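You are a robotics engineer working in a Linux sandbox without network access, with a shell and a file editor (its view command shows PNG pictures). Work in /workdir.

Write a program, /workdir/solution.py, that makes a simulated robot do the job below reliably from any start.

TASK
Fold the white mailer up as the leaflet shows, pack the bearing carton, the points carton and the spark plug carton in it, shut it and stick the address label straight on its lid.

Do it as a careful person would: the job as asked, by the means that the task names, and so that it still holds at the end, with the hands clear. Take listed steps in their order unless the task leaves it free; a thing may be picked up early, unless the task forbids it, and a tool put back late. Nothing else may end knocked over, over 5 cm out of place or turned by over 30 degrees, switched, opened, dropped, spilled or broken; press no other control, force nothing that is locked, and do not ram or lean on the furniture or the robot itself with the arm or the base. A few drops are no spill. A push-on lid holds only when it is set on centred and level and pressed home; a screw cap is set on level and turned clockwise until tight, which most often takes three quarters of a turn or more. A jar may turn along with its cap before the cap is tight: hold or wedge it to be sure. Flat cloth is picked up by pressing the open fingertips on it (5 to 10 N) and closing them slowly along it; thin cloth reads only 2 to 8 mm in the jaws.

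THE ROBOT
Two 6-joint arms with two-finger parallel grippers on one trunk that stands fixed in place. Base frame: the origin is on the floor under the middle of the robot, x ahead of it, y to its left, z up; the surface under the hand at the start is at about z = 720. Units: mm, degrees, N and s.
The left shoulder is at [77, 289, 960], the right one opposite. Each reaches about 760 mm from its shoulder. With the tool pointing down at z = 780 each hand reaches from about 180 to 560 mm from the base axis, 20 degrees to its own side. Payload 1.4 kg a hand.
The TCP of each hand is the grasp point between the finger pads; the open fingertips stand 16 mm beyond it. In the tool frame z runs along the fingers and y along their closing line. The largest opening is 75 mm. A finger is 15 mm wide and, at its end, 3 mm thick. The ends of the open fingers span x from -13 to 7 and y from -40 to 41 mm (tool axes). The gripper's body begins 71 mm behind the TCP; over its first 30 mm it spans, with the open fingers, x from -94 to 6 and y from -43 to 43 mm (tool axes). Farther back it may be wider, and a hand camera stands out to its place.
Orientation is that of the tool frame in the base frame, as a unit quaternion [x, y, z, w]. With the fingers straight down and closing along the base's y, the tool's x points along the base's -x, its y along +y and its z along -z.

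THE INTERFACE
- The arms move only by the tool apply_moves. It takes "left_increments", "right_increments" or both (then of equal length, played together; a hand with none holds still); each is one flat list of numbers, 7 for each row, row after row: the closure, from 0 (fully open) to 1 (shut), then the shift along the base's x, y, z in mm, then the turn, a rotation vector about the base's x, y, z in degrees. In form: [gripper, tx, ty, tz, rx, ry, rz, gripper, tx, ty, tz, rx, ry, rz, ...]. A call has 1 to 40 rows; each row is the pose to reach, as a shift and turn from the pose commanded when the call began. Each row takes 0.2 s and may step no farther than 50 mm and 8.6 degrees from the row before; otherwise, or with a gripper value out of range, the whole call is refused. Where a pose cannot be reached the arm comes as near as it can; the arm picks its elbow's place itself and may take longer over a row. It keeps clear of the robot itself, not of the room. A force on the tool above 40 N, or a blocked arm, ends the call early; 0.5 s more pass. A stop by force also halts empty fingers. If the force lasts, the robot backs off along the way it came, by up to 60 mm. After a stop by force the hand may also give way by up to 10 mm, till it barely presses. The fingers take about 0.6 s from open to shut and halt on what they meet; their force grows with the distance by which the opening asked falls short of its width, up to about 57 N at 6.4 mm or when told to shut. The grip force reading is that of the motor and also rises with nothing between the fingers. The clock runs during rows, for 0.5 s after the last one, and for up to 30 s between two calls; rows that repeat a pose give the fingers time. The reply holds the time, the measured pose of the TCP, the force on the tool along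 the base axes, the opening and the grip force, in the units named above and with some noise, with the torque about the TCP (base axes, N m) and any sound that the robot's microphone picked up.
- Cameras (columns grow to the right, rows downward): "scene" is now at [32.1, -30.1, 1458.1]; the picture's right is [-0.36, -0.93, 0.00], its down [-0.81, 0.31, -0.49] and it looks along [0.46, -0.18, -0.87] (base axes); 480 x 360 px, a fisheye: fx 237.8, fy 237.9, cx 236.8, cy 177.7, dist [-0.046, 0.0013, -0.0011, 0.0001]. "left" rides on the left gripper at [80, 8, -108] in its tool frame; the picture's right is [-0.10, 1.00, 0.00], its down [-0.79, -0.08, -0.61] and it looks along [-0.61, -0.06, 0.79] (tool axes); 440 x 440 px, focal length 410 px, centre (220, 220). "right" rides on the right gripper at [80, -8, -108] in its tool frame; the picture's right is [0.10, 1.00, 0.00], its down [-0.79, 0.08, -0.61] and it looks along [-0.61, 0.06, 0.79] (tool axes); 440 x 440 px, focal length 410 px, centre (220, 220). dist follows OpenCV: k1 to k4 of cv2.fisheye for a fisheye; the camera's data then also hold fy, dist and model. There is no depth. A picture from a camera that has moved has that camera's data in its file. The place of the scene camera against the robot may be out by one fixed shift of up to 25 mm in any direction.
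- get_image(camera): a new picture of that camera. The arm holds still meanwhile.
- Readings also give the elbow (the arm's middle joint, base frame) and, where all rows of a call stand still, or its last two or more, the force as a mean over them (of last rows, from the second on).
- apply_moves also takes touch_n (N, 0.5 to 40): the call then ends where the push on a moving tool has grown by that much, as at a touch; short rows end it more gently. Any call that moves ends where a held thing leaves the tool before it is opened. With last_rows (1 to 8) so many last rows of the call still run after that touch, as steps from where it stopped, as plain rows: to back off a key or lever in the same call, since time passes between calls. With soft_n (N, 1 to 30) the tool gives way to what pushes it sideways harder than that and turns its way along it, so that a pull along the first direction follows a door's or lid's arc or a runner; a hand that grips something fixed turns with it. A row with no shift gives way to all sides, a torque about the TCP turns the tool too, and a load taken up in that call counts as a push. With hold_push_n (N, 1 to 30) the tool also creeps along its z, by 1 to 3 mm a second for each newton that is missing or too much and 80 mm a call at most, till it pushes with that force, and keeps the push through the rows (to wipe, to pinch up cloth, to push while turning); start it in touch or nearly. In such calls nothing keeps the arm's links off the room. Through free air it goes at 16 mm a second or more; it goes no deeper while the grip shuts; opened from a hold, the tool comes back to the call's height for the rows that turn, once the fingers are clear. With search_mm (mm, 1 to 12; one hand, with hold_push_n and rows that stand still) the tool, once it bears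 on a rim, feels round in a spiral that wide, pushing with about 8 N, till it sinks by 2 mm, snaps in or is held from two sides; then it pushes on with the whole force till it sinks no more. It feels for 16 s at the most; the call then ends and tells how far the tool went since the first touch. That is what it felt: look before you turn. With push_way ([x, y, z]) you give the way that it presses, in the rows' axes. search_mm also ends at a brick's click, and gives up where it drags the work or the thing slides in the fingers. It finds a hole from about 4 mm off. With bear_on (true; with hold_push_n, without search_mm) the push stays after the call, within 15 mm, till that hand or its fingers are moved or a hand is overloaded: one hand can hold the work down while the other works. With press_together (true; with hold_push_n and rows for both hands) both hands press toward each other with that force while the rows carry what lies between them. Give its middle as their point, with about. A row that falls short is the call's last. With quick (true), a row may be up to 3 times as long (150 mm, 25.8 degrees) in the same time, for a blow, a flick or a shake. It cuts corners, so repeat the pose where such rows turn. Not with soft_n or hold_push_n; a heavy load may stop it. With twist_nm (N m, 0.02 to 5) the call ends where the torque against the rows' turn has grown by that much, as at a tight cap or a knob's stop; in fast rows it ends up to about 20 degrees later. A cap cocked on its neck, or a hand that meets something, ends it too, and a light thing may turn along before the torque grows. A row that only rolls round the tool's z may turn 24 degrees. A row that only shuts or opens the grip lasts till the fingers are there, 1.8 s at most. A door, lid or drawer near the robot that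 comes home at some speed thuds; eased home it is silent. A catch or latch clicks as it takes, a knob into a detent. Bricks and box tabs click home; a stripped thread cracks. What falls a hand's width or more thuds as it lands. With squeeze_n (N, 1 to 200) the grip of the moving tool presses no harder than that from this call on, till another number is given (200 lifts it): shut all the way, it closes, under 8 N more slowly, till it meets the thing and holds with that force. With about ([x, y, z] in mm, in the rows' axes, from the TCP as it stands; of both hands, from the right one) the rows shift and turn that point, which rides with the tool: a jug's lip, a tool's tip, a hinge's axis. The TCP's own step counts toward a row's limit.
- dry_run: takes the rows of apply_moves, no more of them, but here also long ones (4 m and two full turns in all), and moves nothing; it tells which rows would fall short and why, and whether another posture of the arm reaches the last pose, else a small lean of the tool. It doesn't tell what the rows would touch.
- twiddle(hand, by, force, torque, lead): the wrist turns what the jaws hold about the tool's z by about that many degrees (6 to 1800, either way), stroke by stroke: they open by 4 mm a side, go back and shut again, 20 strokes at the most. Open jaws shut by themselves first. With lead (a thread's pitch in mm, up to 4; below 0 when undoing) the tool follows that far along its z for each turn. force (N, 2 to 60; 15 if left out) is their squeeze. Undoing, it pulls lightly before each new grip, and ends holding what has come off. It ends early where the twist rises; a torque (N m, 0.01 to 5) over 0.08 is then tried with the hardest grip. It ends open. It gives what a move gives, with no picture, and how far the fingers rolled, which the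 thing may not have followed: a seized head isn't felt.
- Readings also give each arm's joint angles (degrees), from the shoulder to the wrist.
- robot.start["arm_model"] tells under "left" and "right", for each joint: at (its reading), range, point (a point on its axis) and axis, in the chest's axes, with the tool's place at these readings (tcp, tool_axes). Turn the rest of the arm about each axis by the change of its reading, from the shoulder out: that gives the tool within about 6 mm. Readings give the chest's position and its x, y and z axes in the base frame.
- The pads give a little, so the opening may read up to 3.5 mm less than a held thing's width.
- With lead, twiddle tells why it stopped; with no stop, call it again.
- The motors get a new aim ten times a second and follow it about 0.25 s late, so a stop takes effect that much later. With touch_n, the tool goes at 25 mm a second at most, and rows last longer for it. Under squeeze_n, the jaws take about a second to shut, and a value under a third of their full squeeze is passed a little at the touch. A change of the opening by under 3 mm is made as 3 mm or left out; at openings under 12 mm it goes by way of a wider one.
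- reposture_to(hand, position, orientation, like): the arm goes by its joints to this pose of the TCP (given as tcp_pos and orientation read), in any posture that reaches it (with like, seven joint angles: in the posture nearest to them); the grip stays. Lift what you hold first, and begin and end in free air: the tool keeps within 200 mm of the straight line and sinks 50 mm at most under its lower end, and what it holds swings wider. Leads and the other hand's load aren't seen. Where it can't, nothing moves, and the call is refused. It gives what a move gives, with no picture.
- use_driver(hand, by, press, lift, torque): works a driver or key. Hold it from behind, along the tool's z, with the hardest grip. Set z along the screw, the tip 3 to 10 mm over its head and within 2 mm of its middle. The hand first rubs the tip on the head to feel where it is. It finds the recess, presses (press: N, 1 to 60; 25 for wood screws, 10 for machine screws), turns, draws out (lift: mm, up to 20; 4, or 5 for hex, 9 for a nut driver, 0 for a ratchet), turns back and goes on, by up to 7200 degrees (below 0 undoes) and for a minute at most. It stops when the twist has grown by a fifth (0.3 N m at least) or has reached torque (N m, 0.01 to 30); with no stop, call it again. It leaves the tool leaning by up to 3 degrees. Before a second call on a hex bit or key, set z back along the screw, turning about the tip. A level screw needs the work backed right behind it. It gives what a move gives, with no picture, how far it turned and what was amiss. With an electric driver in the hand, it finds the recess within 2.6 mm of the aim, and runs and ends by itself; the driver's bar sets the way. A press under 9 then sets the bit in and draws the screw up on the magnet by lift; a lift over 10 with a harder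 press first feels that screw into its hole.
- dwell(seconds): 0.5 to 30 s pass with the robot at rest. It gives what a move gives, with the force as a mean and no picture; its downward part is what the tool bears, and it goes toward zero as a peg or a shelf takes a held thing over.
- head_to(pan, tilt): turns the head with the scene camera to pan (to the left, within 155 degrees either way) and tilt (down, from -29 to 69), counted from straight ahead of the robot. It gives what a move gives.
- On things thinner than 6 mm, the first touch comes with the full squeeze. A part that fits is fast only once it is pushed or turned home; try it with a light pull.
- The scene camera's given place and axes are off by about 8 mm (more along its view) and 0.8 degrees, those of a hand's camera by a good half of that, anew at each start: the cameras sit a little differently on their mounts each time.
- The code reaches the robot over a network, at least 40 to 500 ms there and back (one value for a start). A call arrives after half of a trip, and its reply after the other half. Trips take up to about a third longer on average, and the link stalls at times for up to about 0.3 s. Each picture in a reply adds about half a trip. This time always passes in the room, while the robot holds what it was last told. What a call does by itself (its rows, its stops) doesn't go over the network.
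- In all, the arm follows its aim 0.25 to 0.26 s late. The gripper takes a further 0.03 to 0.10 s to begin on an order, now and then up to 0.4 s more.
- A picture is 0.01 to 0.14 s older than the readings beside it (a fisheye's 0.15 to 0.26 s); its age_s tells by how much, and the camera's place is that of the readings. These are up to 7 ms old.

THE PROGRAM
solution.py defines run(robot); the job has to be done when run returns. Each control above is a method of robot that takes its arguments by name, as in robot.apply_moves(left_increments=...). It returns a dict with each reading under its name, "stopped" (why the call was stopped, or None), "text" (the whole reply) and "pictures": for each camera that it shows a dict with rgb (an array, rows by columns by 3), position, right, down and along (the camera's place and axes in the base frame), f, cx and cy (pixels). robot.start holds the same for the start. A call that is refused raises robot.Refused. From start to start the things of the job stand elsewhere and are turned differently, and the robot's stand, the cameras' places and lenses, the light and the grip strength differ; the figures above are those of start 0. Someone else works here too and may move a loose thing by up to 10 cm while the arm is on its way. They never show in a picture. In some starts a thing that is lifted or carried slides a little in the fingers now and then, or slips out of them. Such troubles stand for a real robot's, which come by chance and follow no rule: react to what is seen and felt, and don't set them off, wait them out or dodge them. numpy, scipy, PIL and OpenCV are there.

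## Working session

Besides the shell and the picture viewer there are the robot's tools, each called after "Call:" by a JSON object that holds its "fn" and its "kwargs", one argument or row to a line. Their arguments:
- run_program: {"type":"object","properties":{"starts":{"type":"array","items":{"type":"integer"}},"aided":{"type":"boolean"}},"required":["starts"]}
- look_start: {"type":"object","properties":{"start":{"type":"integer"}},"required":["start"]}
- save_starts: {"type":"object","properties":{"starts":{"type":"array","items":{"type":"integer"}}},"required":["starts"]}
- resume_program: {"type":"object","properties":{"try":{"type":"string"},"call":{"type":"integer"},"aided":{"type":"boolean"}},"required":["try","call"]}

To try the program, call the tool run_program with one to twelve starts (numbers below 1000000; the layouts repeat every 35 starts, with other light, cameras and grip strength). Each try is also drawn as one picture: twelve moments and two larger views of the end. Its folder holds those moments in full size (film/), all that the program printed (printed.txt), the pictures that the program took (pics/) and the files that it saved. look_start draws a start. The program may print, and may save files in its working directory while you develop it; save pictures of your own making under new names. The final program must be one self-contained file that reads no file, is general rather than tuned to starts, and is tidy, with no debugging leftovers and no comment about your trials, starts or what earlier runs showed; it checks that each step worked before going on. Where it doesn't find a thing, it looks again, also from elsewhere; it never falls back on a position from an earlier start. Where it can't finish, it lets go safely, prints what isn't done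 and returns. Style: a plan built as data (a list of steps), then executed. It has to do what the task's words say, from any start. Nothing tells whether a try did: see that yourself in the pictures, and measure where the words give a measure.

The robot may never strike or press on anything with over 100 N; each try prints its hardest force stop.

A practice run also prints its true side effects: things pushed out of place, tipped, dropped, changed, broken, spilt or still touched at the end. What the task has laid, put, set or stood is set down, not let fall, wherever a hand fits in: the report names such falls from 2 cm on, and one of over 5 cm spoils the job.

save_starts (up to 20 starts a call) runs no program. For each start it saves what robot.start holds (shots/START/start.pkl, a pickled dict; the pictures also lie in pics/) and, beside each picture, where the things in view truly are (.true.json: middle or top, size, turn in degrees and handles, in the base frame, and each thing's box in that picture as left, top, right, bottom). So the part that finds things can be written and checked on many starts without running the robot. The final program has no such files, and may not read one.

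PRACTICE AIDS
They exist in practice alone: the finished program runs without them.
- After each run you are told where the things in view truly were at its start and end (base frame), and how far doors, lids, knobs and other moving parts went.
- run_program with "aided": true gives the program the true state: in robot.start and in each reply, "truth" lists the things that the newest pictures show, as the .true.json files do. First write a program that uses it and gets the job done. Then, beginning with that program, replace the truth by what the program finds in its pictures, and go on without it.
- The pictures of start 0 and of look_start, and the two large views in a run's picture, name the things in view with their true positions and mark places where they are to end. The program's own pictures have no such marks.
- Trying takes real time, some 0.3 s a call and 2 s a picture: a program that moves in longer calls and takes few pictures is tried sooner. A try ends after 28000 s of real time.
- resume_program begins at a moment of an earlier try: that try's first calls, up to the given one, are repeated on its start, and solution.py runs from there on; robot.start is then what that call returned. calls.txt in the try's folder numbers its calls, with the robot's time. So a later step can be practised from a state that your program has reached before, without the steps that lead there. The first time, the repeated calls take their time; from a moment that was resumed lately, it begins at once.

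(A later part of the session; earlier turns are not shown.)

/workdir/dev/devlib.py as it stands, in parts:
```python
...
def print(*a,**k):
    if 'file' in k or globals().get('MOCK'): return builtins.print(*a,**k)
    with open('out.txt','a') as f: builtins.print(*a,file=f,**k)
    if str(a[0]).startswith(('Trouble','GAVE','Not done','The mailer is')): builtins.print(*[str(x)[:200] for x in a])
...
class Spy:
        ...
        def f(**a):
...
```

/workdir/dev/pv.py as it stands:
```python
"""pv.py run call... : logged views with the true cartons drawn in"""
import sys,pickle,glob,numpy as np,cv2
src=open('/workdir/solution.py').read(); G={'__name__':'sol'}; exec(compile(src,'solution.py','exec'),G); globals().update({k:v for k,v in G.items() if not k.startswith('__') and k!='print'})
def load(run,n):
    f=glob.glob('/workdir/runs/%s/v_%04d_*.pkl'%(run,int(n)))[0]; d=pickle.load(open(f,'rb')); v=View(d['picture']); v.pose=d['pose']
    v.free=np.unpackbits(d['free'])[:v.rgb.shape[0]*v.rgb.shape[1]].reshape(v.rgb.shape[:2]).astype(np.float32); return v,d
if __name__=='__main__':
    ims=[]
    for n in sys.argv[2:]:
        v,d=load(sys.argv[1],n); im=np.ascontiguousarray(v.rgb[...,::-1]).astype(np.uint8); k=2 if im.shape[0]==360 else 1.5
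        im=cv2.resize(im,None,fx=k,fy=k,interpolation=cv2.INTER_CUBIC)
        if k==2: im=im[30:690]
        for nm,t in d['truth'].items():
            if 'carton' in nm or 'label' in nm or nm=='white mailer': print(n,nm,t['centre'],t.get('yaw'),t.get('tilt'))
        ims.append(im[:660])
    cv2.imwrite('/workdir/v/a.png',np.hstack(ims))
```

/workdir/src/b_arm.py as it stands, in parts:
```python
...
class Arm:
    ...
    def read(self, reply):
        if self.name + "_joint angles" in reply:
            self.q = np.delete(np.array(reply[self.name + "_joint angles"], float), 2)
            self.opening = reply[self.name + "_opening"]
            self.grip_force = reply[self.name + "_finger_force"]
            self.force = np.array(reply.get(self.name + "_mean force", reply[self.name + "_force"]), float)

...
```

```bash
cd /workdir; sed -n '1080,1108p' runs/109_start47/calls.txt | cut -c1-260; ls runs/109_start47/pics | awk -F_ '$1>=1080 && $1<=1110' | tr '\n' ' '; ls runs/109_start47/ | grep '^v_1[01]' | tr '\n' ' '; cat dev/devlib.py | head -150
```

```text
1080 1916.9 s apply_moves
1081 1918.0 s dwell
1082 1918.9 s apply_moves
1083 1920.0 s dwell
1084 1920.9 s apply_moves
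1085 1922.0 s dwell
1086 1922.2 s get_image
1087 1923.6 s apply_moves
1088 1924.8 s dwell
1089 1925.7 s apply_moves
1090 1926.8 s dwell
1091 1927.7 s apply_moves
1092 1928.8 s dwell
1093 1929.7 s apply_moves
1094 1930.8 s dwell
1095 1931.7 s apply_moves
1096 1933.2 s apply_moves
1097 1934.3 s dwell
1098 1935.2 s apply_moves
1099 1936.3 s dwell
1100 1937.2 s apply_moves
1101 1941.7 s apply_moves
1102 1942.8 s dwell
1103 1944.0 s dwell
1104 1945.1 s dwell
1105 1945.2 s get_image
1106 1945.4 s get_image
1107 1945.7 s get_image
1108 1946.6 s apply_moves
1083_left.json 1083_left.png 1104_scene.json 1104_scene.png 1107_scene.json 1107_scene.png v_1000_scene.pkl v_1022_scene.pkl v_1029_left.pkl v_1050_scene.pkl v_1053_scene.pkl v_1076_scene.pkl v_1079_scene.pkl v_1086_right.pkl v_1119_scene.pkl v_1122_left.pkl v_1125_left.pkl v_1128_left.pkl v_1132_right.pkl v_1135_right.pkl v_1138_right.pkl v_1155_scene.pkl v_1162_right.pkl v_1178_scene.pkl v_1181_left.pkl v_1184_left.pkl v_1187_left.pkl v_1191_right.pkl v_1194_right.pkl v_1197_right.pkl import pickle, os, sys, copyreg, time
REAL={}
import builtins
def print(*a,**k):
    if 'file' in k or globals().get('MOCK'): return builtins.print(*a,**k)
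    with open('out.txt','a') as f: builtins.print(*a,file=f,**k)
    if str(a[0]).startswith(('Trouble','GAVE','Not done','The mailer is')): builtins.print(*[str(x)[:200] for x in a])
np.set_printoptions(precision=1,suppress=True,linewidth=200)
class Spy:
    """dev wrapper: counts calls, keeps the newest truth"""
    def __init__(s,robot,n=0): s.r=robot; s.n=n; s.start=robot.start; s.Refused=robot.Refused; s.truth={t['name']:t for t in robot.start.get('truth',[])}; s.last=robot.start
    def __getattr__(s,k):
        def f(**a):
            t0=time.time(); r=getattr(s.r,k)(**a); s.n+=1; s.last=r; REAL[k]=REAL.get(k,0)+time.time()-t0
            s.truth={t['name']:t for t in r.get('truth',[])}
            for key in r:
                if 'sound' in key or 'hear' in key or 'short' in key or 'reach' in key: print('   [%d] %s: %s'%(s.n,key,r[key]))
            for line in r.get('text','').splitlines():
                if re.search('click|thud|heard|crack',line): print('   [%d] TEXT'%s.n,line[:200])
            if r.get('stopped'): print('   [%d] STOP'%s.n,r['stopped'])
            return r
        return f
def _arm(name,d):
    a=Arm.__new__(Arm); a.__dict__.update(d); return a
class P(pickle.Pickler):
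    def persistent_id(s,o):
        if isinstance(o,Spy): return 'spy'
        if isinstance(o,(type,type(_arm))) and globals().get(o.__name__) is o: return 'cls:'+o.__name__
    def reducer_override(s,o):
        if globals().get(type(o).__name__) is type(o) and not isinstance(o,(type,Spy)): return copyreg._reconstructor,(type(o),object,None),o.__dict__
        return NotImplemented
def save(job,name):
    spy=job.rig.robot; job.assume=None
    with open(f'ck_{name}.pkl','wb') as f: P(f).dump((job,spy.n))
    print('CHECKPOINT',name,'call',spy.n)
def restore(robot,run,name):
    spy=Spy(robot)
    class U(pickle.Unpickler):
        def persistent_load(s,pid): return spy if pid=='spy' else globals()[pid[4:]]
    job,spy.n=U(open(f'/workdir/runs/{run}/ck_{name}.pkl','rb')).load()
    for a in job.arms: a.push=np.r_[a.push,np.zeros(6-len(a.push))]; a.extra=getattr(a,'extra',np.zeros(3)); a.adrift=getattr(a,'adrift',False)
    JOBS[:]=[job]; job.rig.jolts=[]; job.held=None; job.firmer={}; job.pinch=getattr(job,'pinch',None)
    for a in job.arms: a.load=getattr(a,'load',0)
    return job
JOBS=[]
AB={'left':'L','right':'R','front':'f','back':'b','outer':'out','inner':'in','wall':'W','ear':'E','lid':'lid','wing':'wing','top':'top','tuck':'tuck','flap':''}
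def angles(job):
    T=job.rig.robot.truth; s=' '.join(''.join(AB[w] for w in n.split()[2:])+'=%d'%round(t['now']) for n,t in sorted(T.items()) if 'now' in t)
    m=T.get('white mailer')
    return s+(' | %s yaw %.0f tilt %s'%([int(v) for v in m['centre']],m['yaw'],m['tilt']) if m else '')
def where(job,arm):
    B=np.eye(4) if job.frame is None else job.frame
    return "%s %s F%s w%.0f"%(arm.name[0],apply(inv(B),arm.tip[:3,3]),rotate(inv(B),arm.force),arm.opening)
def show(job,label,*cams):
    job.rig.wait()
    for c in cams:
        r=job.rig.call('get_image',camera=c); cv2.imwrite('s_%03d_%s_%s.png'%(job.rig.robot.n,label.replace(' ','_'),c),r['pictures'][c]['rgb'][...,::-1])
    print(f'[{job.rig.robot.n}]',label,*[where(job,a) for a in job.arms if a.tip[2,3]<915 or abs(a.tip[1,3])<400],'|',angles(job))
def brief(job,label,arm,cam,*keys,wait=0):
    if wait: job.rig.wait()
    for c in cam.split():
        r=job.rig.call('get_image',camera=c); cv2.imwrite('s_%03d_%s_%s.png'%(job.rig.robot.n,label.replace(' ','_'),c),r['pictures'][c]['rgb'][...,::-1])
    print(f'[{job.rig.robot.n}]',label,where(job,arm),'g%.0f'%arm.grip_force,*[w for w in angles(job).split() if w.split('=')[0] in keys],angles(job).partition('|')[2].replace(', ',',').replace('yaw ','').replace(' tilt 0','') if keys else '')
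_wait=Rig.wait
def _logged(s,seconds=0.5):
    _wait(s,seconds)
    if isinstance(s.robot,Spy):
        with open('log.txt','a') as f:
            for a in s.arms: print(a.side,*a.aim,*a.q,*a.force,*s.robot.last[a.name+'_wrist_torque'],file=f)
Rig.wait=_logged
import re
def dry(job,arm,tips):
    origin=chain(arm.side,arm.aim)[0]; flat=[]
    for T in tips:
        T=T@inv(TIP); flat+=[1-arm.width/OPEN,*(T[:3,3]-origin[:3,3]),*rotvec(T@inv(origin))]
    return job.rig.robot.dry_run(**{arm.name+'_increments':[float(v) for v in flat]})
def finger(T,toward,width):
    return T@shift(0,-np.sign(T[:3,1]@toward)*(width/2+2),0)
def seen_tip(job,arm):
    v=job.look(arm); f,info,share=match_blank(v,job.frame,6)
    return inv(f)@arm.tip_at(arm.q),share
def now(job,name): return job.rig.robot.truth.get('white mailer '+name,{}).get('now',np.nan)
def quick_carry(job,arm,src,dst,width,z=6):
    rig=job.rig; best=None
    for k in (0,90,180,270):
        for lean in (0,15,30,40):
            G=rz(k)@tool((0,0,z+5*sin(lean)),(sin(lean),0,-cos(lean)),(-1,0,0)); room=min(arm.solve(P@shift(z=h)@G)[1] for P in (src,dst) for h in (0,80))-lean/3
            if best is None or room>best[0]: best=room,G
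    G=best[1]; rig.swing({arm:src@shift(z=90)@G}); rig.move({arm:[Way(src@shift(z=30)@G,width=75)]}); rig.settle(arm); rig.move({arm:[src@G]},60)
    rig.send({arm:[(arm.aim,0)]},squeeze_n=8); rig.move({arm:[src@shift(z=60)@G,dst@shift(z=60)@G,dst@shift(z=10)@G]}); rig.move({arm:[dst@G]},30); rig.send({arm:[(arm.aim,75)]},squeeze_n=200); rig.move({arm:[dst@shift(z=90)@G]})
def true_frame(job):
    t=job.rig.robot.truth.get('white mailer')
    if t and not globals().get('MOCK'): job.frame=on_table(t['centre'][0],t['centre'][1],t['yaw'])
    return job.frame
def ori(az,el,roll): return rz(az)@ry(90+el)@rz(180+roll)
_rmove=Rig.move
def _lmove(s,paths,speed=120.0,**o):
    _rmove(s,paths,speed,**o)
    if isinstance(s.robot,Spy) and not globals().get('MOCK'):
        with open('moves.txt','a') as f:
            B=JOBS[0].frame if JOBS and JOBS[0].frame is not None else np.eye(4)
            print(s.robot.n,*['%s want%s miss%s push%s w%.0f g%.0f dq%s'%(a.name[0],apply(inv(B),a.wanted[:3,3]).round(),rotate(inv(B),(a.tip-a.wanted)[:3,3]).round(),rotate(inv(B),a.push[:3]),a.opening,a.grip_force,(a.aim-a.q).round()) for a in paths],file=f)
Rig.move=_lmove
NOTE=[]; LEANS=[]; LOADS=[]
def log_view(job,view,name):
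    if globals().get('MOCK'): return
    spy=job.rig.robot; p=spy.last['pictures'][name]
    pickle.dump(dict(picture=p,pose=view.pose,free=np.packbits(view.free>0),truth=spy.truth,frame=job.frame,angles=job.angles),open('v_%04d_%s.pkl'%(spy.n,name),'wb'))
def short(n): return ''.join(AB[w] for w in n.split())
def true_angles(job):
    out={}
    for n,t in job.rig.robot.truth.items():
        if 'now' in t: out[' '.join(w for w in n.split()[2:] if w not in('wall','flap') and not(w=='lid' and 'lid ' in n))]=t['now']
    return out
def log_locate(job,frame,angles,share,unsure):
    t=job.rig.robot.truth.get('white mailer'); A=true_angles(job)
    print('[%d] at'%job.rig.robot.n,frame[:2,3].round(),'%.1f'%yaw_of(frame),'share %.2f'%share,'err %s'%np.r_[frame[:2,3]-t['centre'][:2],wrap(yaw_of(frame)-t['yaw'])] if t else '',
          *['%s=%.0f%s'%(short(n),a,'/%.0f'%A[n] if n in A else '') for n,a in angles.items() if n in unsure or abs(a-A.get(n,a))>6])
def log_map(job,view):
    im=np.dstack([view.plan(view.rgb[...,k]) for k in (2,1,0)]).astype(np.uint8); im[job.clutter,2]=255; im[job.table&~grown(job.table,-1)]=(255,0,255)
    for c in job.cartons: cv2.polylines(im,[cell(laid(c.frame,rectangle(*c.size[:2]))).round().astype(np.int32)],True,(0,255,0))
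    cv2.imwrite('map_%d.png'%job.rig.robot.n,im.transpose(1,0,2)[::-1,::-1])
    for n,f in [(c.name,c.frame) for c in job.cartons]+[('address label',job.label)]:
        t=job.rig.robot.truth.get(n); print('   ',n,f[:2,3].round(),round(yaw_of(f)),t and np.r_[f[:2,3]-t['centre'][:2],(yaw_of(f)-t['yaw']+45)%90-45])
STRICT=False
def play(robot,first=0,last=99,source=None):
    """dev driver: steps first..last, a checkpoint after each"""
    job=restore(robot,*source) if source else Job(Spy(robot)); JOBS[:]=[job]; job.assume={}
    cs=job.cartons; job.cartons=job.all=getattr(job,'all',list(cs)); plan=make_plan(job); job.cartons=cs
    for k,step in list(enumerate(plan))[first:last+1]:
        print('==',k,step.title,time.strftime('%H:%M:%S'),{a:round(b) for a,b in REAL.items()},'cpu %.0f'%time.process_time()); REAL.clear(); LEANS.clear(); LOADS.clear(); job.assume=dict(job.angles)
        ok=carry_out(job,step)
        if LEANS: print('   lean',max(LEANS,key=lambda l:l[1]))
        if LOADS: print('   load',max(LOADS,key=lambda l:l[1]))
        if not ok: print('GAVE UP',step.title); show(job,'failed','scene','left','right'); return job
        save(job,'s%d'%k)
    if last>=len(plan)-1: job.park(); show(job,'end','scene'); print('The mailer is done')
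    return job

def auto(robot):
    """the checkpoint whose time matches this resumed start"""
    import glob
    t=robot.start['t']; best=None
    if t<0.5: return None,0
    for f in sorted(glob.glob('/workdir/runs/*/out.txt')):
        d=os.path.dirname(f)
        if not os.path.exists(d+'/calls.txt') or not glob.glob(d+'/ck_*'): continue
        T={int(l.split()[0]):float(l.split()[1]) for l in open(d+'/calls.txt') if l[0].isdigit()}
        for name,n in re.findall(r'CHECKPOINT (\S+) call (\d+)',open(f).read()):
            if int(n) in T and (best is None or abs(T[int(n)]-t)<=best[0]): best=abs(T[int(n)]-t),os.path.basename(d),name
```

```bash
cd /workdir; python3 dev/pv.py 109_start47 1086; python3 - <<E
import cv2,numpy as np,pickle
a=cv2.imread('v/a.png'); b=cv2.imread('runs/109_start47/s_1107_trouble_right.png'); c=cv2.imread('runs/109_start139/'+[f for f in __import__('os').listdir('runs/109_start139') if f.startswith('s_1221')][0])
print(a.shape,b.shape)
h=600
im=np.hstack([cv2.resize(x,(int(x.shape[1]*h/x.shape[0]),h)) for x in (a,b,c)])
cv2.imwrite('v/b.png',im)
for r,n in (('109_start47',1086),('109_start139',1200),('109_start49',1270),('109_start48',1157)):
    try:
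        v=pickle.load(open(f'runs/{r}/v_{n}_right.pkl','rb')); print(v['truth'].get('points carton'))
    except Exception as e: print(e)
E
tail -n +1 runs/109_start47/log.txt | wc -l; sed -n '/^def swing_to/,/^    def /p;/def swing_to/,/def stand_off/p' src/e_job.py | head -60
```

```text
1086 white mailer [451.0, 4.0, 721.0] -89.0 0
1086 bearing carton [477.0, 29.0, 732.0] -89.0 0
1086 points carton [318.0, -317.0, 730.0] -130.0 0
1086 spark plug carton [366.0, 405.0, 732.0] -139.0 0
1086 address label [517.0, -296.0, 795.0] -76.0 0
1086 label feeder [554.0, -287.0, 757.0] -76.0 0
(660, 660, 3) (440, 440, 3)
{'name': 'points carton', 'centre': [318.0, -317.0, 730.0], 'size': [60.0, 40.0, 20.0], 'yaw': -130.0, 'tilt': 0, 'foot_top_z': [720.0, 740.0]}
{'name': 'points carton', 'centre': [275.0, -342.0, 730.0], 'size': [60.0, 40.0, 20.0], 'yaw': -4.0, 'tilt': 0, 'foot_top_z': [720.0, 740.0]}
{'name': 'points carton', 'centre': [263.0, -471.0, 730.0], 'size': [60.0, 40.0, 20.0], 'yaw': -175.0, 'tilt': 0, 'foot_top_z': [720.0, 740.0]}
{'name': 'points carton', 'centre': [370.0, -259.0, 730.0], 'size': [60.0, 40.0, 20.0], 'yaw': 90.0, 'tilt': 0, 'foot_top_z': [720.0, 740.0]}
760
    def swing_to(self, arm, way):
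        """Takes a hand by its joints to a pose, over whatever stands between."""
        way, obstacles = as_way(way), self.obstacles(self.held and self.held[1])
        width = max(arm.width, way.width or 0)
        clear = lambda q: self.clearance(arm, q, width, obstacles, arm.load)
        end = arm.solve(way.tip)
        ends, routes = [(arm.tip_at(q), clear(q)) for q in (arm.goal, end)], []
        needed = lambda q: min(16, *(room - 3 + 0.25 * gap(arm.tip_at(q), T)[0] for T, room in ends))
        for rise in (0, 25, 50, 90, 140, 200):
            level = min(arm.wanted[2, 3], way.tip[2, 3]) + rise
            try:
                route = [arm.solve(shift(z=max(level - T[2, 3], rise / 2)) @ T) for T in (arm.wanted, way.tip) if rise] + [end]
            except Failed:
                continue
            routes.append((min(clear(q) - needed(q) for a, b in zip([arm.goal] + route, route)
                               for q in np.linspace(a, b, 3 + int(np.abs(b - a).max() / 6))), route))
            if routes[-1][0] >= 0:
                break
        spare, route = max(routes, key=lambda found: found[0] - len(found[1]) * 0.1)
        #@ if spare<0: print('   tight swing',arm.name,round(spare),way.tip[:3,3].round(),[round(e[1]) for e in ends])
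        self.rig.move({arm: [Way(joints=q) for q in route[:-1]] + [Way(width=way.width, joints=end)]}, 120 if arm.load else 200)
        if arm.adrift and not arm.load and clear(end) > 30:
            self.rig.anchor(arm)

    def park(self, *arms):
        for arm in arms or sorted(self.arms, key=lambda arm: -arm.wanted[2, 3]):
            rest = tool((230, 500 * arm.side, 930), -UP, rotate(rz(45 * arm.side), (-1, 0, 0)))
            if gap(arm.wanted, rest)[0] > 5:
                self.swing_to(arm, rest)

    # Paths at the mailer are given in its frame and as for the left hand; the right hand mirrors them.

    def placed(self, paths):
        return {arm: [as_way(way).placed(self.frame, arm.side) for way in ways] for arm, ways in paths.items()}

    def handiest(self, arm, choices, ways_for):
        """The first of some choices whose ways a hand reaches with room to spare, or else the one with the most room."""
        return max(choices, key=lambda choice: min(8, arm.room(*(way.tip for way in self.placed({arm: ways_for(choice)})[arm]))))

    def downward(self, arm, point, azimuth):
        """A steep heading, toward azimuth if it can be, with which a hand reaches a point of the mailer."""
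        headings = [heading(a, dip, 180) for dip in (78, 64, 50) for a in (azimuth, 40)]
        return self.handiest(arm, headings, lambda T: [Way(shift(*point) @ shift(z=z) @ T) for z in (0, 40)])

    def move(self, arm, *ways, **options):
        self.rig.move(self.placed({arm: ways}), **options)

    def follow(self, arm, *ways, **options):
        self.rig.follow(self.placed({arm: ways}), **options)

    def swing(self, arm, way):
        self.swing_to(arm, self.placed({arm: [way]})[arm][0])

    def draw_back(self, arm, distance, **options):
        self.rig.move({arm: [SLACK, arm.wanted @ shift(z=-distance)]}, **options)

    def stand_off(self, *arms):
```

View /workdir/v/b.png

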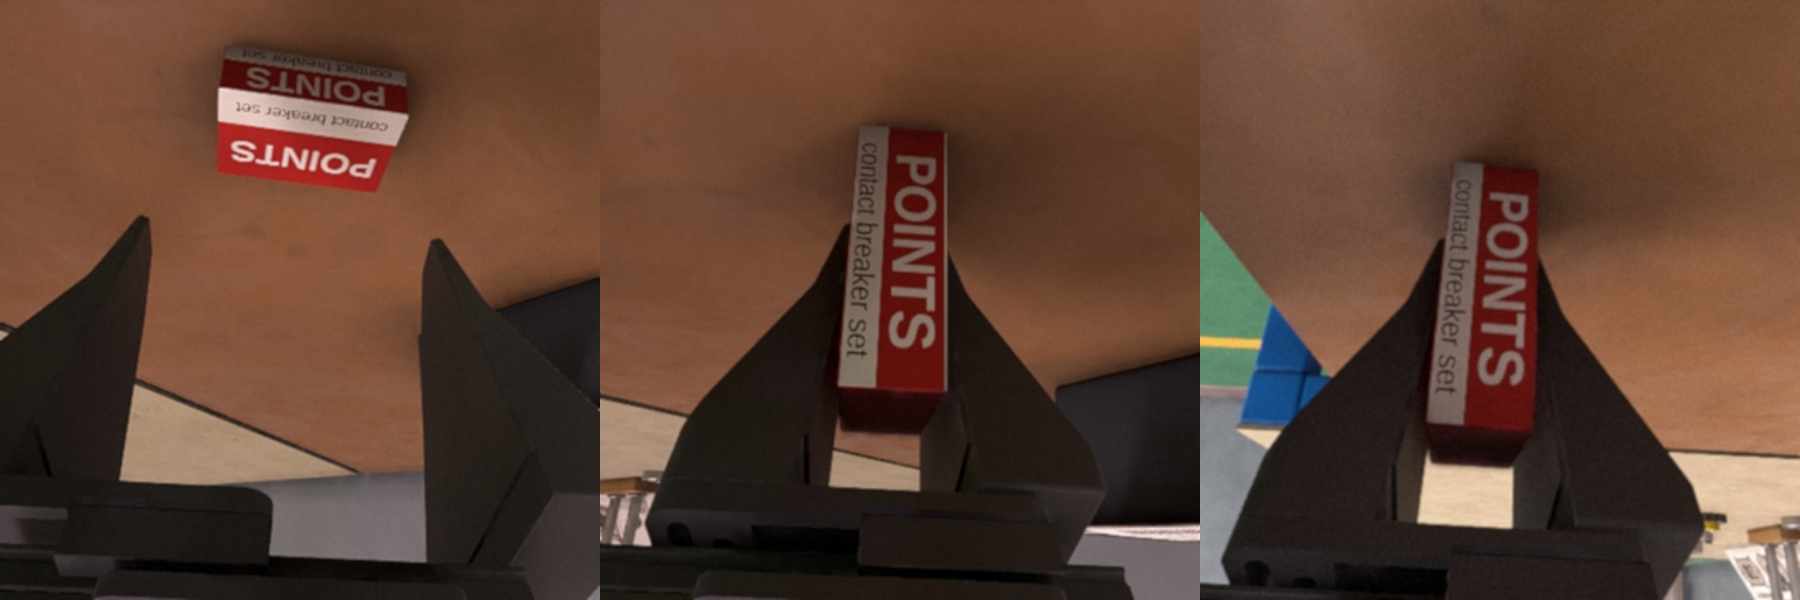

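```bash
cd /workdir; cat > /tmp/lg.py <<'E'
import sys,numpy as np
np.set_printoptions(precision=2,suppress=True,linewidth=200)
run,a,b,side=sys.argv[1],int(sys.argv[2]),int(sys.argv[3]),int(sys.argv[4])
d=[int(l.split()[0]) for l in open(f'runs/{run}/calls.txt') if 'dwell' in l]
L=np.loadtxt(f'runs/{run}/log.txt'); L=L[L[:,0]==side]
print(len(d),len(L))
for n,r in zip(d,L):
    if a<=n<=b: print(n,'q',r[7:13],'aim-q',r[1:7]-r[7:13],'F',r[13:16])
E
python3 /tmp/lg.py 109_start47 1078 1104 -1; python3 /tmp/lg.py 109_start139 1192 1218 -1;  python3 /tmp/lg.py 109_start49 1262 1290 -1; awk '$1>=1193 && $1<=1218' runs/109_start139/moves.txt; awk '$1>=1264 && $1<=1290' runs/109_start49/moves.txt
```

```text
380 380
1078 q [-49.1  10.9 101.   67.3  90.9  -2.5] aim-q [ 0.6  -0.86 -0.3   0.51 -1.12  0.52] F [-0.25  0.52  0.04]
1081 q [  1.8  -3.4 152.8  10.  104.9  38.6] aim-q [ 1.64 -1.82 -0.16  0.23  1.35  1.56] F [ 1.17 -0.26 -0.38]
1083 q [  3.1  -4.  152.8  10.  105.3  39.3] aim-q [ 1.7  -1.96 -1.42  1.34  1.69  1.79] F [ 0.04 -0.42 -1.31]
1085 q [  3.1  -4.  152.2  10.6 105.5  39.6] aim-q [ 1.7  -2.1  -1.66  1.57  1.82  1.73] F [ 0.23 -0.49 -1.31]
1088 q [  1.5   8.5 153.1  -0.4 106.2  41.9] aim-q [ 1.15 -1.36  0.04  1.14  1.22  1.7 ] F [0.11 0.38 0.85]
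1090 q [  1.7   7.9 153.   -0.1 106.6  42.7] aim-q [ 1.47 -2.76 -1.12  1.95  1.42  1.98] F [-0.1  -0.09 -1.54]
1092 q [  2.6   6.2 152.3   1.6 106.8  43.1] aim-q [ 1.81 -2.89 -0.96  1.68  1.42  1.86] F [ 0.06 -0.57 -1.4 ]
1094 q [  2.9   5.9 152.7   0.4 106.8  41.9] aim-q [ 1.84 -2.73  0.34  0.43  1.42  0.55] F [ 1.71 -0.18 -0.76]
1097 q [ -0.7  17.9 152.1  -8.4 104.   38.9] aim-q [ 0.7   0.04 -0.67 -1.85  1.37  0.83] F [-4.57  1.04 12.03]
1099 q [ -0.6  17.7 152.1  -8.3 104.   39. ] aim-q [ 1.12 -1.76 -0.67 -3.21  2.51  1.87] F [-4.75  0.56  8.05]
1102 q [  0.1  17.5 151.7 -13.2 107.1  40.9] aim-q [ 1.3  -2.4  -0.27  0.55  1.4   1.32] F [-0.03 -0.44 -0.03]
1103 q [  0.2  17.5 151.7 -13.2 107.1  40.9] aim-q [ 1.2  -2.4  -0.27  0.55  1.4   1.32] F [ 0.24 -0.23 -0.2 ]
1104 q [  0.2  17.5 151.7 -13.2 107.1  40.9] aim-q [ 1.2  -2.4  -0.27  0.55  1.4   1.32] F [ 0.25 -0.3   0.12]
400 400
1192 q [-50.2   9.3 102.9  66.9  91.6  -4. ] aim-q [ 0.83 -1.74 -0.72  0.88 -0.44  1.32] F [ 0.51 -0.43  0.14]
1195 q [  1.    1.8 146.7  32.1 113.1  94.9] aim-q [ 2.38 -0.93 -1.48  1.88  2.27  2.59] F [ 1.31 -0.22 -0.29]
1197 q [  3.3   2.4 146.7  32.1 114.9  97. ] aim-q [ 2.18  0.47 -2.74  2.99  2.12  2.46] F [-1.11 -1.    0.64]
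1199 q [  1.4   1.6 144.6  35.2 113.6  94.9] aim-q [ 1.46 -0.56 -2.8   2.37  0.62  1.44] F [ 0.02 -0.12 -1.23]
1202 q [ -1.7   9.8 149.6  21.3 113.8  93.2] aim-q [ 1.56  0.11 -1.21  2.14  1.7   1.32] F [0.06 0.4  0.87]
1204 q [ -1.4   9.5 149.5  21.8 114.4  93.6] aim-q [ 1.78 -1.59 -2.37  2.75  2.18  2.07] F [-0.05 -0.15 -1.22]
1206 q [ -0.2   8.1 148.   23.8 114.6  94.7] aim-q [ 2.11 -0.86 -2.66  3.    2.46  2.52] F [ 0.2  -0.67 -0.96]
1208 q [  0.2   9.5 147.3  24.2 115.3  95.7] aim-q [ 2.05  0.24 -2.26  2.84  2.04  1.96] F [-0.87 -0.76  0.77]
1211 q [ -5.5  17.5 151.7  10.1 113.7  89. ] aim-q [ 1.21  0.27 -0.6   1.08  1.96  0.95] F [-2.3   3.05 16.16]
1213 q [ -5.3  17.2 151.7  10.5 113.7  89. ] aim-q [ 1.53 -1.43 -1.86  1.79  3.29  2.09] F [-1.04  1.76  2.92]
1216 q [ -4.4  16.9 150.4  11.  116.   90.7] aim-q [ 1.92 -1.63 -1.84  2.56  2.04  1.96] F [0.01 0.13 0.23]
1217 q [ -4.4  16.9 150.4  11.  116.   90.7] aim-q [ 1.92 -1.63 -1.84  2.56  2.04  1.96] F [ 0.   -0.05  0.18]
1218 q [ -4.4  16.8 150.3  11.  116.   90.7] aim-q [ 1.92 -1.53 -1.74  2.56  2.04  1.96] F [ 0.02 -0.02  0.07]
444 444
1263 q [-50.4   8.  105.3  68.4  90.6  -5.8] aim-q [ 0.04 -0.16  0.04 -0.48 -0.51  0.74] F [-0.15  0.26  0.39]
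1266 q [-31.5   3.8 144.7  17.8 109.5  52. ] aim-q [ 1.44 -2.11  0.99 -0.35  1.19  1.74] F [ 0.94 -1.43 -0.51]
1268 q [-30.2   2.7 145.2  17.8 110.3  53.5] aim-q [ 1.3  -2.04  0.8   0.76  0.96  1.37] F [ 1.07 -1.1  -0.51]
1269 q [-30.2   2.7 145.2  17.8 110.3  53.5] aim-q [ 1.3  -2.04  0.8   0.76  0.96  1.37] F [ 0.97 -1.02 -0.44]
1272 q [-33.8  12.5 146.4   7.3 108.7  48.3] aim-q [ 0.85 -0.76  1.04 -0.57 -0.12  0.65] F [0.19 0.41 0.88]
1274 q [-33.6  12.  146.9   7.1 108.8  48.5] aim-q [ 1.16 -2.26  0.9  -0.37  0.93  1.6 ] F [ 0.99 -0.71 -1.02]
1276 q [-32.8  10.6 146.3   7.2 108.9  49.7] aim-q [ 1.29 -2.19 -0.12  0.64  1.22  1.48] F [-0.08 -0.39 -1.45]
1278 q [-32.5  10.5 146.4   7.4 109.6  48.8] aim-q [ 1.11 -2.09  0.94  0.56  0.82  0.25] F [ 0.99 -0.71 -1.25]
1281 q [-36.4  21.6 145.1  -1.9 107.   45.8] aim-q [ 0.63 -0.65  0.75 -1.16  0.82  0.28] F [-0.51  0.55  1.35]
1283 q [-36.1  21.3 145.9  -2.7 107.9  46.1] aim-q [ 0.85 -2.35  1.21 -0.92  1.07  1.12] F [ 0.83 -0.68 -1.35]
1286 q [-35.6  19.6 147.1  -2.7 108.7  46.8] aim-q [ 0.97 -2.08  0.64  0.75  0.82  1.02] F [ 0.69 -0.71 -0.1 ]
1287 q [-35.6  19.6 147.1  -2.7 108.7  46.8] aim-q [ 0.97 -2.08  0.64  0.75  0.82  1.02] F [ 0.72 -0.82  0.16]
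1289 q [-35.6  19.6 147.1  -2.6 108.7  46.8] aim-q [ 0.97 -2.08  0.64  0.65  0.82  1.02] F [ 0.94 -0.77 -0.28]
1290 q [-35.6  19.6 147.1  -2.6 108.7  46.8] aim-q [ 0.97 -2.08  0.64  0.65  0.82  1.02] F [ 0.93 -0.89  0.03]
1194 r want[ 323. -171.   72.] miss[  1. -13.  -9.] push[0. 0. 0.] w75 g0 dq[ 3. -1. -1.  1.  3.  4.]
1201 r want[ 334. -171.   41.] miss[  2. -14. -10.] push[0. 0. 0.] w75 g0 dq[ 2.  0. -1.  1.  2.  1.]
1210 r want[ 348. -172.    9.] miss[ -1. -10.  -7.] push[0. 0. 0.] w74 g0 dq[ 1.  0. -1.  1.  2.  1.]
1265 r want[ 450. -169.   72.] miss[-2. -7. -5.] push[0. 0. 0.] w75 g0 dq[ 1. -2.  1. -1.  2.  3.]
1271 r want[ 462. -168.   41.] miss[ 0. -6. -7.] push[0. 0. 0.] w75 g0 dq[ 1. -1.  1. -1. -0.  0.]
1280 r want[ 476. -167.    9.] miss[-1.  1. -5.] push[0. 0. 0.] w75 g0 dq[ 1. -1.  1. -2.  1.  0.]
```

```bash
cd /workdir; cat > /tmp/lg2.py <<'E'
import sys,numpy as np,re
np.set_printoptions(precision=1,suppress=True,linewidth=200)
run=sys.argv[1]
C=[l.split() for l in open(f'runs/{run}/calls.txt') if l[0].isdigit()]
d=[int(l[0]) for l in C if 'dwell' in l]
ev=[(int(l[0]),'ANCHOR') for l in C if 'reposture_to' in l]
ev+=[(int(m[0]),m[1][:70]) for m in re.findall(r'\[(\d+)\] (STOP.*|\w+ hand out of reach.*)',open(f'runs/{run}/out.txt').read())]
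L=np.loadtxt(f'runs/{run}/log.txt')
for side in (-1,):
    last=None
    for n,r in zip(d,L[L[:,0]==side]):
        if r[7]<-40 and r[10]>60 and abs(r[11]-90)<8 and abs(r[12])<12:
            e=r[1:7]-r[7:13]
            if last is None or np.abs(e-last).max()>0.25: ev.append((n,'park %d %s'%(side,e)))
            last=e
for e in sorted(ev): print(*e)
E
python3 /tmp/lg2.py 109_start47; python3 /tmp/lg2.py 109_start139; sed -n '/^class Job/,/def swing_to/p' src/e_job.py
```

```text
4 park -1 [-0.3 -0.9  0.5 -0.2  0.2 -0.8]
65 park -1 [-0.4 -1.  -0.6  0.1  0.6 -0.9]
68 park -1 [-0.3  0.9 -1.  -0.4 -0.8  0.4]
168 park -1 [-0.3 -0.3 -1.1  0.4 -0.7 -0.7]
189 park -1 [-0.3 -0.9 -0.6 -0.  -0.6 -0.8]
209 park -1 [-0.1 -0.5  0.6 -0.1 -0.8 -0.7]
229 park -1 [-0.2 -0.9  0.1  1.  -0.5 -0.8]
246 park -1 [-0.4 -0.9  0.9  0.3 -0.6 -0.7]
294 park -1 [-0.2 -0.8  0.4  0.8  0.5  0.8]
297 park -1 [-0.1 -0.6  0.1  0.7  0.5  0.7]
343 park -1 [-0.3 -0.9  1.1  0.  -0.5 -0.7]
373 park -1 [-0.1  0.6 -1.1  0.8 -0.7 -0.7]
494 park -1 [-0.   0.7 -1.   0.4 -0.7 -0.5]
608 park -1 [-0.3  0.3  1.2 -0.7  0.5  0.2]
667 STOP stopped in row 4 (left hand): the force on the tool passed its li
701 park -1 [ 0.2  0.1 -1.7  0.9 -1.2 -0.2]
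804 park -1 [ 0.1  0.1 -1.6  0.6 -1.3 -0.2]
899 park -1 [ 0.5 -0.1 -1.6  0.9 -1.5  0.1]
1118 park -1 [ 0.3 -0.6 -1.   0.5 -1.3  0. ]
1140 park -1 [ 0.8 -1.9  0.4 -0.1 -0.2  0.5]
1147 park -1 [ 0.4 -1.1  0.3  0.1 -0.1  0.3]
1154 park -1 [ 1.  -2.1  0.3 -0.1 -1.4  1.2]
1177 park -1 [ 0.4 -0.4 -1.5  0.9 -0.2  1.4]
1199 park -1 [ 0.4 -2.1  0.2  0.3 -0.2  0.1]
1206 park -1 [ 0.5 -1.1 -0.   0.4 -0.1  0.4]
1213 park -1 [ 1.  -2.   0.3 -0.2 -1.6  1.5]
1235 park -1 [ 0.1 -1.8 -0.1  0.2 -0.4 -0.3]
1242 park -1 [ 0.2 -1.1 -0.1  0.1 -0.1 -0. ]
1249 park -1 [ 0.6 -1.9  0.2  0.2 -1.4  0.2]
1271 park -1 [ 0.7 -2.2 -0.1  0.4 -0.2  0.3]
1278 park -1 [ 0.7 -1.1 -0.5  0.6 -0.1  0.5]
1285 park -1 [ 1.  -2.2  0.1  0.4 -1.5  1.3]
4 park -1 [ 0.  -1.3  0.6 -0.3  0.5 -0.2]
65 park -1 [-0.4 -1.  -0.4  0.6  0.5 -0.6]
68 park -1 [-0.3  1.  -1.  -0.3 -0.4  0.4]
126 park -1 [-0.2 -1.  -0.7  0.5 -0.5 -0.6]
152 park -1 [ 0.3 -1.4 -0.4  0.1 -0.3 -0.1]
172 park -1 [-0.1 -1.4 -0.4  0.2 -0.5 -0.6]
198 park -1 [-0.4 -1.1 -0.8  0.6 -0.5 -0.7]
221 park -1 [-0.  -1.3 -0.4  0.5 -0.3 -0.4]
291 park -1 [-0.1 -1.2  0.6  0.7  0.4  0.5]
350 park -1 [ 0.  -1.  -0.9  0.3 -0.5 -0.4]
400 park -1 [-0.1  0.8 -0.8  0.5  0.6  0.5]
474 park -1 [-0.1 -1.2 -0.8  0.5 -0.6 -0.2]
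539 park -1 [ 0.   0.7 -1.1  0.4  0.7  0.6]
625 park -1 [-0.1  1.1 -1.2  0.5  0.7  0.5]
654 park -1 [-0.1  0.8  0.6 -0.5  0.6 -0.2]
746 park -1 [-0.2  0.8 -0.8  0.3  0.3 -0.5]
839 left hand out of reach, approached as far as the arm can: row 1 (row 1
858 STOP stopped in row 4 (left hand): the held thing left the tool; the c
899 STOP stopped in row 6 (left hand): the held thing left the tool; the c
916 park -1 [ 0.2  0.  -1.6  0.9 -0.4  0.3]
945 park -1 [ 0.6  0.  -0.6  0.5 -0.3  0.9]
1011 park -1 [ 0.5  0.1 -2.2  1.4 -1.5  0.3]
1106 park -1 [ 0.7  0.1 -2.1  1.1 -1.3  0.6]
1135 park -1 [ 0.6 -2.3 -0.1  1.  -0.3  1.4]
1232 park -1 [ 0.5 -0.3 -1.3  0.5 -1.5  0.6]
1255 park -1 [ 0.4 -0.1 -1.6  0.8 -0.3  0.3]
1278 park -1 [ 0.4 -0.5 -1.4  0.9 -0.4  0.4]
1301 park -1 [ 0.5  0.  -1.5  0.6 -0.4  0.6]
1324 park -1 [ 0.6 -0.3 -1.2  0.5 -0.4  0.4]
1347 park -1 [ 0.5  0.  -1.8  1.1 -0.1  0.3]
class Job:
    """The robot, and what it knows of the things on the table."""

    def __init__(self, robot):
        self.rig = Rig(robot)
        self.left, self.right = self.arms = self.rig.arms
        self.survey = Survey(self.arms)
        self.masks = {}             # where each hand's open fingers leave its camera's view free
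        self.frame = None           # the mailer's
        self.angles = {}            # of its creases that have been bent
        self.cartons = list_cartons()       # those that are still on the table
        self.label = None           # its frame on the feeder
        self.table = self.tall = self.clutter = np.zeros(GRID.shape[:2], bool)
        self.scene = None, None     # the count of calls when the newest scene picture was taken, and that picture
        self.held = None            # the hand, the carton in it, the grasp and the carton's width there
        self.pinch = None           # while the label is in the fingers: their slant and the camera's side
        self.setbacks = 0           # how often the present step has failed
        self.firmer = {}            # for each hand and edge that has slipped, the factor on the next squeeze
        self.backdrop = 1.0         # where the scene camera has the bare table behind the mailer

    def other(self, arm):
        return self.right if arm is self.left else self.left

    def nearer(self, arm):
        """This arm or, if the mailer lies well over on the other one's side, that one."""
        return arm if self.frame[1, 3] * arm.side > -25 else self.other(arm)

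    # Looking

    def look(self, arm=None):
        """A picture from an arm's camera or from the scene camera, with its corrected pose."""
        name = arm.name if arm else "scene"
        if not arm and self.scene[0] == self.rig.calls:
            return copy(self.scene[1])
        self.rig.wait()
        view = View(self.rig.call("get_image", camera=name)["pictures"][name])
        if arm:
            view.given, view.pose = arm.q, arm.camera(arm.q, arm.errors)
            view.free = self.masks.get(arm, view.free)
        else:
            view.given, view.pose = view.pose, view.pose @ nudge(self.survey.scene_error)
        for seen in self.arms:
            if seen is not arm:
                view.hide(*seen.body(seen.q, seen.opening))
        #@ log_view(self,view,name)
        if not arm:
            self.scene = self.rig.calls, view
        return copy(view)

    def locate(self, *unsure, guesses=({},)):
        """Finds the mailer anew, and the angles of its creases; those named may stand at any angle."""
        for attempt in range(2):
            view = self.look()
            view.free = view.free * self.backdrop
            frame, angles, share = max((self.fit(view, self.frame, unsure, {**self.angles, **guess}) for guess in guesses),
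                                       key=lambda fit: fit[2])
            if share < 0.92:
                frame, angles, share = self.fit(view, frame, unsure, angles)
            if share < 0.85:
                other = seek(view, [(np.clip(2 * view.card, 0, 1), lambda T: mailer_faces(T, self.angles))],
                             self.frame, 126, range(-35, 36, 5), 6.0)
                frame, angles, share = max((frame, angles, share), self.fit(view, other, unsure), key=lambda fit: fit[2])
            #@ log_locate(self,frame,angles,share,unsure)
            if share > 0.55:
                self.frame, self.angles = frame, angles
                return
            self.park()
        raise Failed("the mailer isn't seen as it should be")

    def fit(self, view, frame, unsure, angles=None):
        angles = dict(angles or self.angles)
        for _ in range(2 if unsure else 1):
            for name in unsure:
                angles[name] = best_angle(view, frame, angles, name, np.arange(*CREASES[name.split()[-1]][1:], 8.0))
                angles[name] = best_angle(view, frame, angles, name, angles[name] + np.arange(-6, 7, 2.0))
            frame, angles, share = fit_mailer(view, frame, angles, {name: CREASES[name.split()[-1]][0] for name in angles})
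        return frame, angles, share

    def confirm(self, keep=0):
        """With a hand on its way to the mailer: checks that it still lies there. A change under keep is put down to
        the hand in the picture."""
        before = self.frame
        self.locate()
        if max(np.divide(gap(before, self.frame), (15, 6))) > 1:
            raise Moved("the mailer has been moved")
        if (np.multiply(gap(before, self.frame), (1, 2)) < keep).all():
            self.frame = before

    def find(self, finder, what):
        """Looks for a thing with the scene camera, then with the hands' cameras from round the table."""
        where = grown(self.table, -4)
        frame = finder(self.look(), where)
        if frame is None:
            self.park()
            frame = finder(self.look(), where)
        for arm in self.arms:
            for x, y, azimuth in ((330, 430, 60), (470, 400, 20), (420, 220, 0)):
                if frame is None:
                    self.swing_to(arm, Way(shift(x, y * arm.side, TABLE + 280) @ heading(azimuth * arm.side, 95, 180), OPEN))
                    frame = finder(self.look(arm), where)
            if frame is None:
                self.park(arm)
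        if frame is None:
            raise Failed("the %s isn't found" % what)
        return frame

    def map_table(self):
        """Finds the table and all that stands on it."""
        self.park()
        view = self.look()
        self.table = find_table(view)
        self.label = self.find(find_label, "label")
        for carton in self.cartons:
            carton.frame = self.find(carton.find, carton.name)
        loose = grown(view.cover(blank_faces(self.frame) + [f for c in self.cartons for f in c.faces(c.frame)]), 4)
        feeder = view.cover(feeder_faces(self.label) + label_faces(self.label))
        other = grown((view.foreign > 0.6) & ~loose & (view.free > 0), -1)
        self.tall = grown(grown(view.plan(other & ~grown(feeder, 4)) > 0.5, -2) & grown(self.table, -8), 3)
        self.clutter = self.tall | footprint(laid(*face) for face in feeder_faces(self.label) + label_faces(self.label))
        top = view.cover([(shift(z=TABLE), cv2.convexHull(np.float32(GRID[self.table][:, :2]))[:, 0])])
        self.backdrop = 1.0 - grown(other | (feeder > 0) | (top == 0), 2)
        #@ log_map(self,view)

    # Moving through free air

    def things(self, but=None):
        """The faces of the mailer, the feeder and the cartons on the table."""
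        faces = mailer_faces(self.frame, self.angles)[::2] if self.frame is not None else []
        if self.label is not None:
            faces += feeder_faces(self.label) + label_faces(self.label) + label_faces(shift(z=14) @ self.label)
        for carton in self.cartons:
            faces += carton.faces(carton.frame) if carton is not but and carton.frame is not None else []
        return faces

    def obstacles(self, but=None):
        faces, rim = self.things(but), GRID[self.tall & ~grown(self.tall, -1)][::3]
        return cKDTree(np.vstack([rim + (0.15 * z, 0, TABLE + z) for z in range(10, 300, 30)] + ([face_points(faces)] if faces else [[UP]])))

    def clearance(self, arm, q, width, obstacles, load=0.0):
        """How far an arm, with a load of some radius in its fingers, keeps from the things, the table and the other arm."""
        middles, radii = arm.body(q, width)
        other = self.other(arm)
        others, sizes = other.body(other.goal, other.width)
        tip = arm.tip_at(q)[:3, 3]
        return min((obstacles.query(middles)[0] - radii).min(), (middles[:, 2] - radii).min() - TABLE,
                   (np.linalg.norm(middles[:, None] - others, axis=2) - radii[:, None] - sizes).min(),
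                   obstacles.query(tip)[0] - load)

    def swing_to(self, arm, way):
```

```bash
cd /workdir; grep -c reposture_to runs/10[789]*/calls.txt | grep -v ':0'; cat src/k_plan.py; grep -n "adrift\|\.load" src/*.py | grep -v "^src/b_arm"
```

```text
runs/108_start80/calls.txt:1
runs/109_start51/calls.txt:1
# ---------------------------------------------------------------- the plan

class Step:
    """One step of the job: what to do, where the mailer lies for it, and how to tell that it worked.

    bends gives, for each crease that the step moves, its usual angle afterwards, and the least and most allowed.
    """

    def __init__(self, title, action, *arguments, bends=None, check=None, at=None, tries=3):
        self.title, self.action, self.arguments = title, action, arguments
        self.bends, self.check, self.at, self.tries = bends or {}, check, at, tries
        self.usual = {name: angles[0] for name, angles in self.bends.items()}

    def do(self, job):
        if self.at:
            bring(job, self.at)
        self.action(job, *self.arguments)
        job.angles.update(self.usual)
        if self.at or self.bends:
            job.locate(*self.bends)
        for name, (_, *limits) in self.bends.items():
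            if limits and not limits[0] <= job.angles[name] <= limits[1]:
                raise Failed("the %s stands at %.0f degrees" % (name, job.angles[name]))
        if self.check and not self.check(job, *self.arguments):
            raise Failed("it isn't seen to be done")


def look_round(job):
    job.rig.call("head_to", **HEAD)
    job.frame = job.sight_blank()[0]
    job.map_table()


def learn_errors(job, count):
    job.calibrate(count)
    job.map_table()


def side_steps(arm, station):
    side = arm.name
    return [Step("fold the %s ears in" % side, fold_ears, arm, at=station,
                 bends={side + " front ear": (92, 40, 120), side + " back ear": (92, 40, 120),
                        "front": (90, 74, 110), "back": (90, 74, 110)}),
            Step("roll the %s wall over" % side, fold_side, arm, at=station, tries=5,
                 bends={side + " outer": (90, 80, 100), side + " top": (80,), side + " inner": (100, 60, 160)})]


def make_plan(job):
    left, right = job.arms
    return [
        Step("find the things", look_round),
        Step("check the arms and cameras", learn_errors, 9),
        Step("lay the mailer ready", learn_errors, 7, at=NEAR),
        Step("lift the left wing's edge", prise_wing, left, at=NEAR, tries=6),
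        Step("lift the right wall's edge", prise_side, right, at=PRISING, tries=6),
        Step("lift the left wall's edge", prise_side, left, at=PRISING, tries=6),
        Step("lift the front wall's edge", prise_front, left, at=PRISING, tries=6),
        Step("fold the front wall up", fold_front, left, at=FLAT,
             bends={"left front ear": (-30,), "right front ear": (-30,), "front": (84, 68, 110)}),
        Step("fold the back wall up", fold_back, left, at=FLAT,
             bends={"left wing": (5,), "left back ear": (-20,), "right back ear": (-20,), "back": (85, 68, 110), "lid": (0,)}),
        *side_steps(left, LEFT_SIDE),
        *side_steps(right, RIGHT_SIDE),
        *[Step("pack the " + carton.name, pack, carton, at=SHUTTING, check=is_packed, tries=6) for carton in job.cartons],
        Step("fold the left wing in", fold_wing, left, at=SHUTTING, bends={"left wing": (103, 93, 160)}),
        Step("fold the right wing in", fold_wing, right, at=SHUTTING, bends={"right wing": (103, 93, 160)}),
        Step("fold the tuck in", fold_tuck, right, at=SHUTTING, tries=5),
        Step("shut the lid", shut_lid, right, at=SHUTTING, check=partial(lid_is_down, 62)),
        Step("press the lid home", press_lid, right, check=partial(lid_is_down, 84)),
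        Step("take the label", peel_label, right),
        Step("lay the label on the lid", stick_label, right, tries=6),
        Step("press the label down", rub_label, right, check=label_is_on)]


def let_go(job, for_good=False):
    """Brings both hands clear, whatever they were doing. A carton in the fingers is set down first; the label is
    kept unless it is for good."""
    keeper = job.right if job.pinch and not for_good else None
    acts = [job.relax] + [partial(put_back, job)] * bool(job.held) + [partial(leave_label, job, job.right)] * bool(job.pinch and for_good)
    for arm in sorted(job.arms, key=lambda arm: -arm.wanted[2, 3]):
        if arm is not keeper:
            acts += [partial(open_up, job, arm), partial(job.draw_back, arm, 70, speed=50)]
        acts += [partial(job.park, arm)]
    for act in acts:
        try:
            act()
        except (Failed, job.rig.robot.Refused):
            for arm in job.arms:
                arm.goal = arm.q.copy()
    job.held = None


def open_up(job, arm):
    arm.load = 0
    job.rig.grip(arm, min(arm.opening + 16, OPEN))


def carry_out(job, step):
    """Tries a step till it works. After a setback the hands let go, and the step goes on from what is then seen."""
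    before, disturbed = {name: job.angles.get(name, 0.0) for name in step.bends}, False
    for job.setbacks in range(step.tries):
        try:
            if disturbed and step.bends:
                job.locate(*step.bends, guesses=(before, step.usual))
            if not (disturbed and step.check and step.check(job, *step.arguments)):
                step.do(job)
            return True
        except (Failed, job.rig.robot.Refused) as trouble:
            print("Trouble as I tried to %s: %s." % (step.title, trouble))
            #@ if not globals().get('MOCK'): show(job,'trouble','scene','left','right')
            #@ if STRICT and not isinstance(trouble,Moved) and not re.search('slipped|in the fingers',str(trouble)): return False
            disturbed = disturbed or not isinstance(trouble, Moved)
            let_go(job)
    return False


def run(robot):
    job = Job(robot)
    plan = make_plan(job)
    for number, step in enumerate(plan):
        if not carry_out(job, step):
            if job.pinch:
                let_go(job, for_good=True)
            print("Not done: " + "; ".join(step.title for step in plan[number:]) + ".")
            return
    job.park()
    print("The mailer is folded, packed, shut and labelled.")
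src/e_job.py:186:        clear = lambda q: self.clearance(arm, q, width, obstacles, arm.load)
src/e_job.py:202:        self.rig.move({arm: [Way(joints=q) for q in route[:-1]] + [Way(width=way.width, joints=end)]}, 120 if arm.load else 200)
src/e_job.py:203:        if arm.adrift and not arm.load and clear(end) > 30:
src/e_place.py:206:    job.held, arm.load = (arm, carton, grasp, width), max(carton.size) / 2
src/e_place.py:228:    carton.frame, job.held, arm.load = frame, None, 0
src/h_label.py:59:    job.pinch, arm.load = pinch, LABEL[0] - PINCHED
src/h_label.py:110:    job.pinch, arm.load = None, 0
src/k_plan.py:94:    arm.load = 0
```

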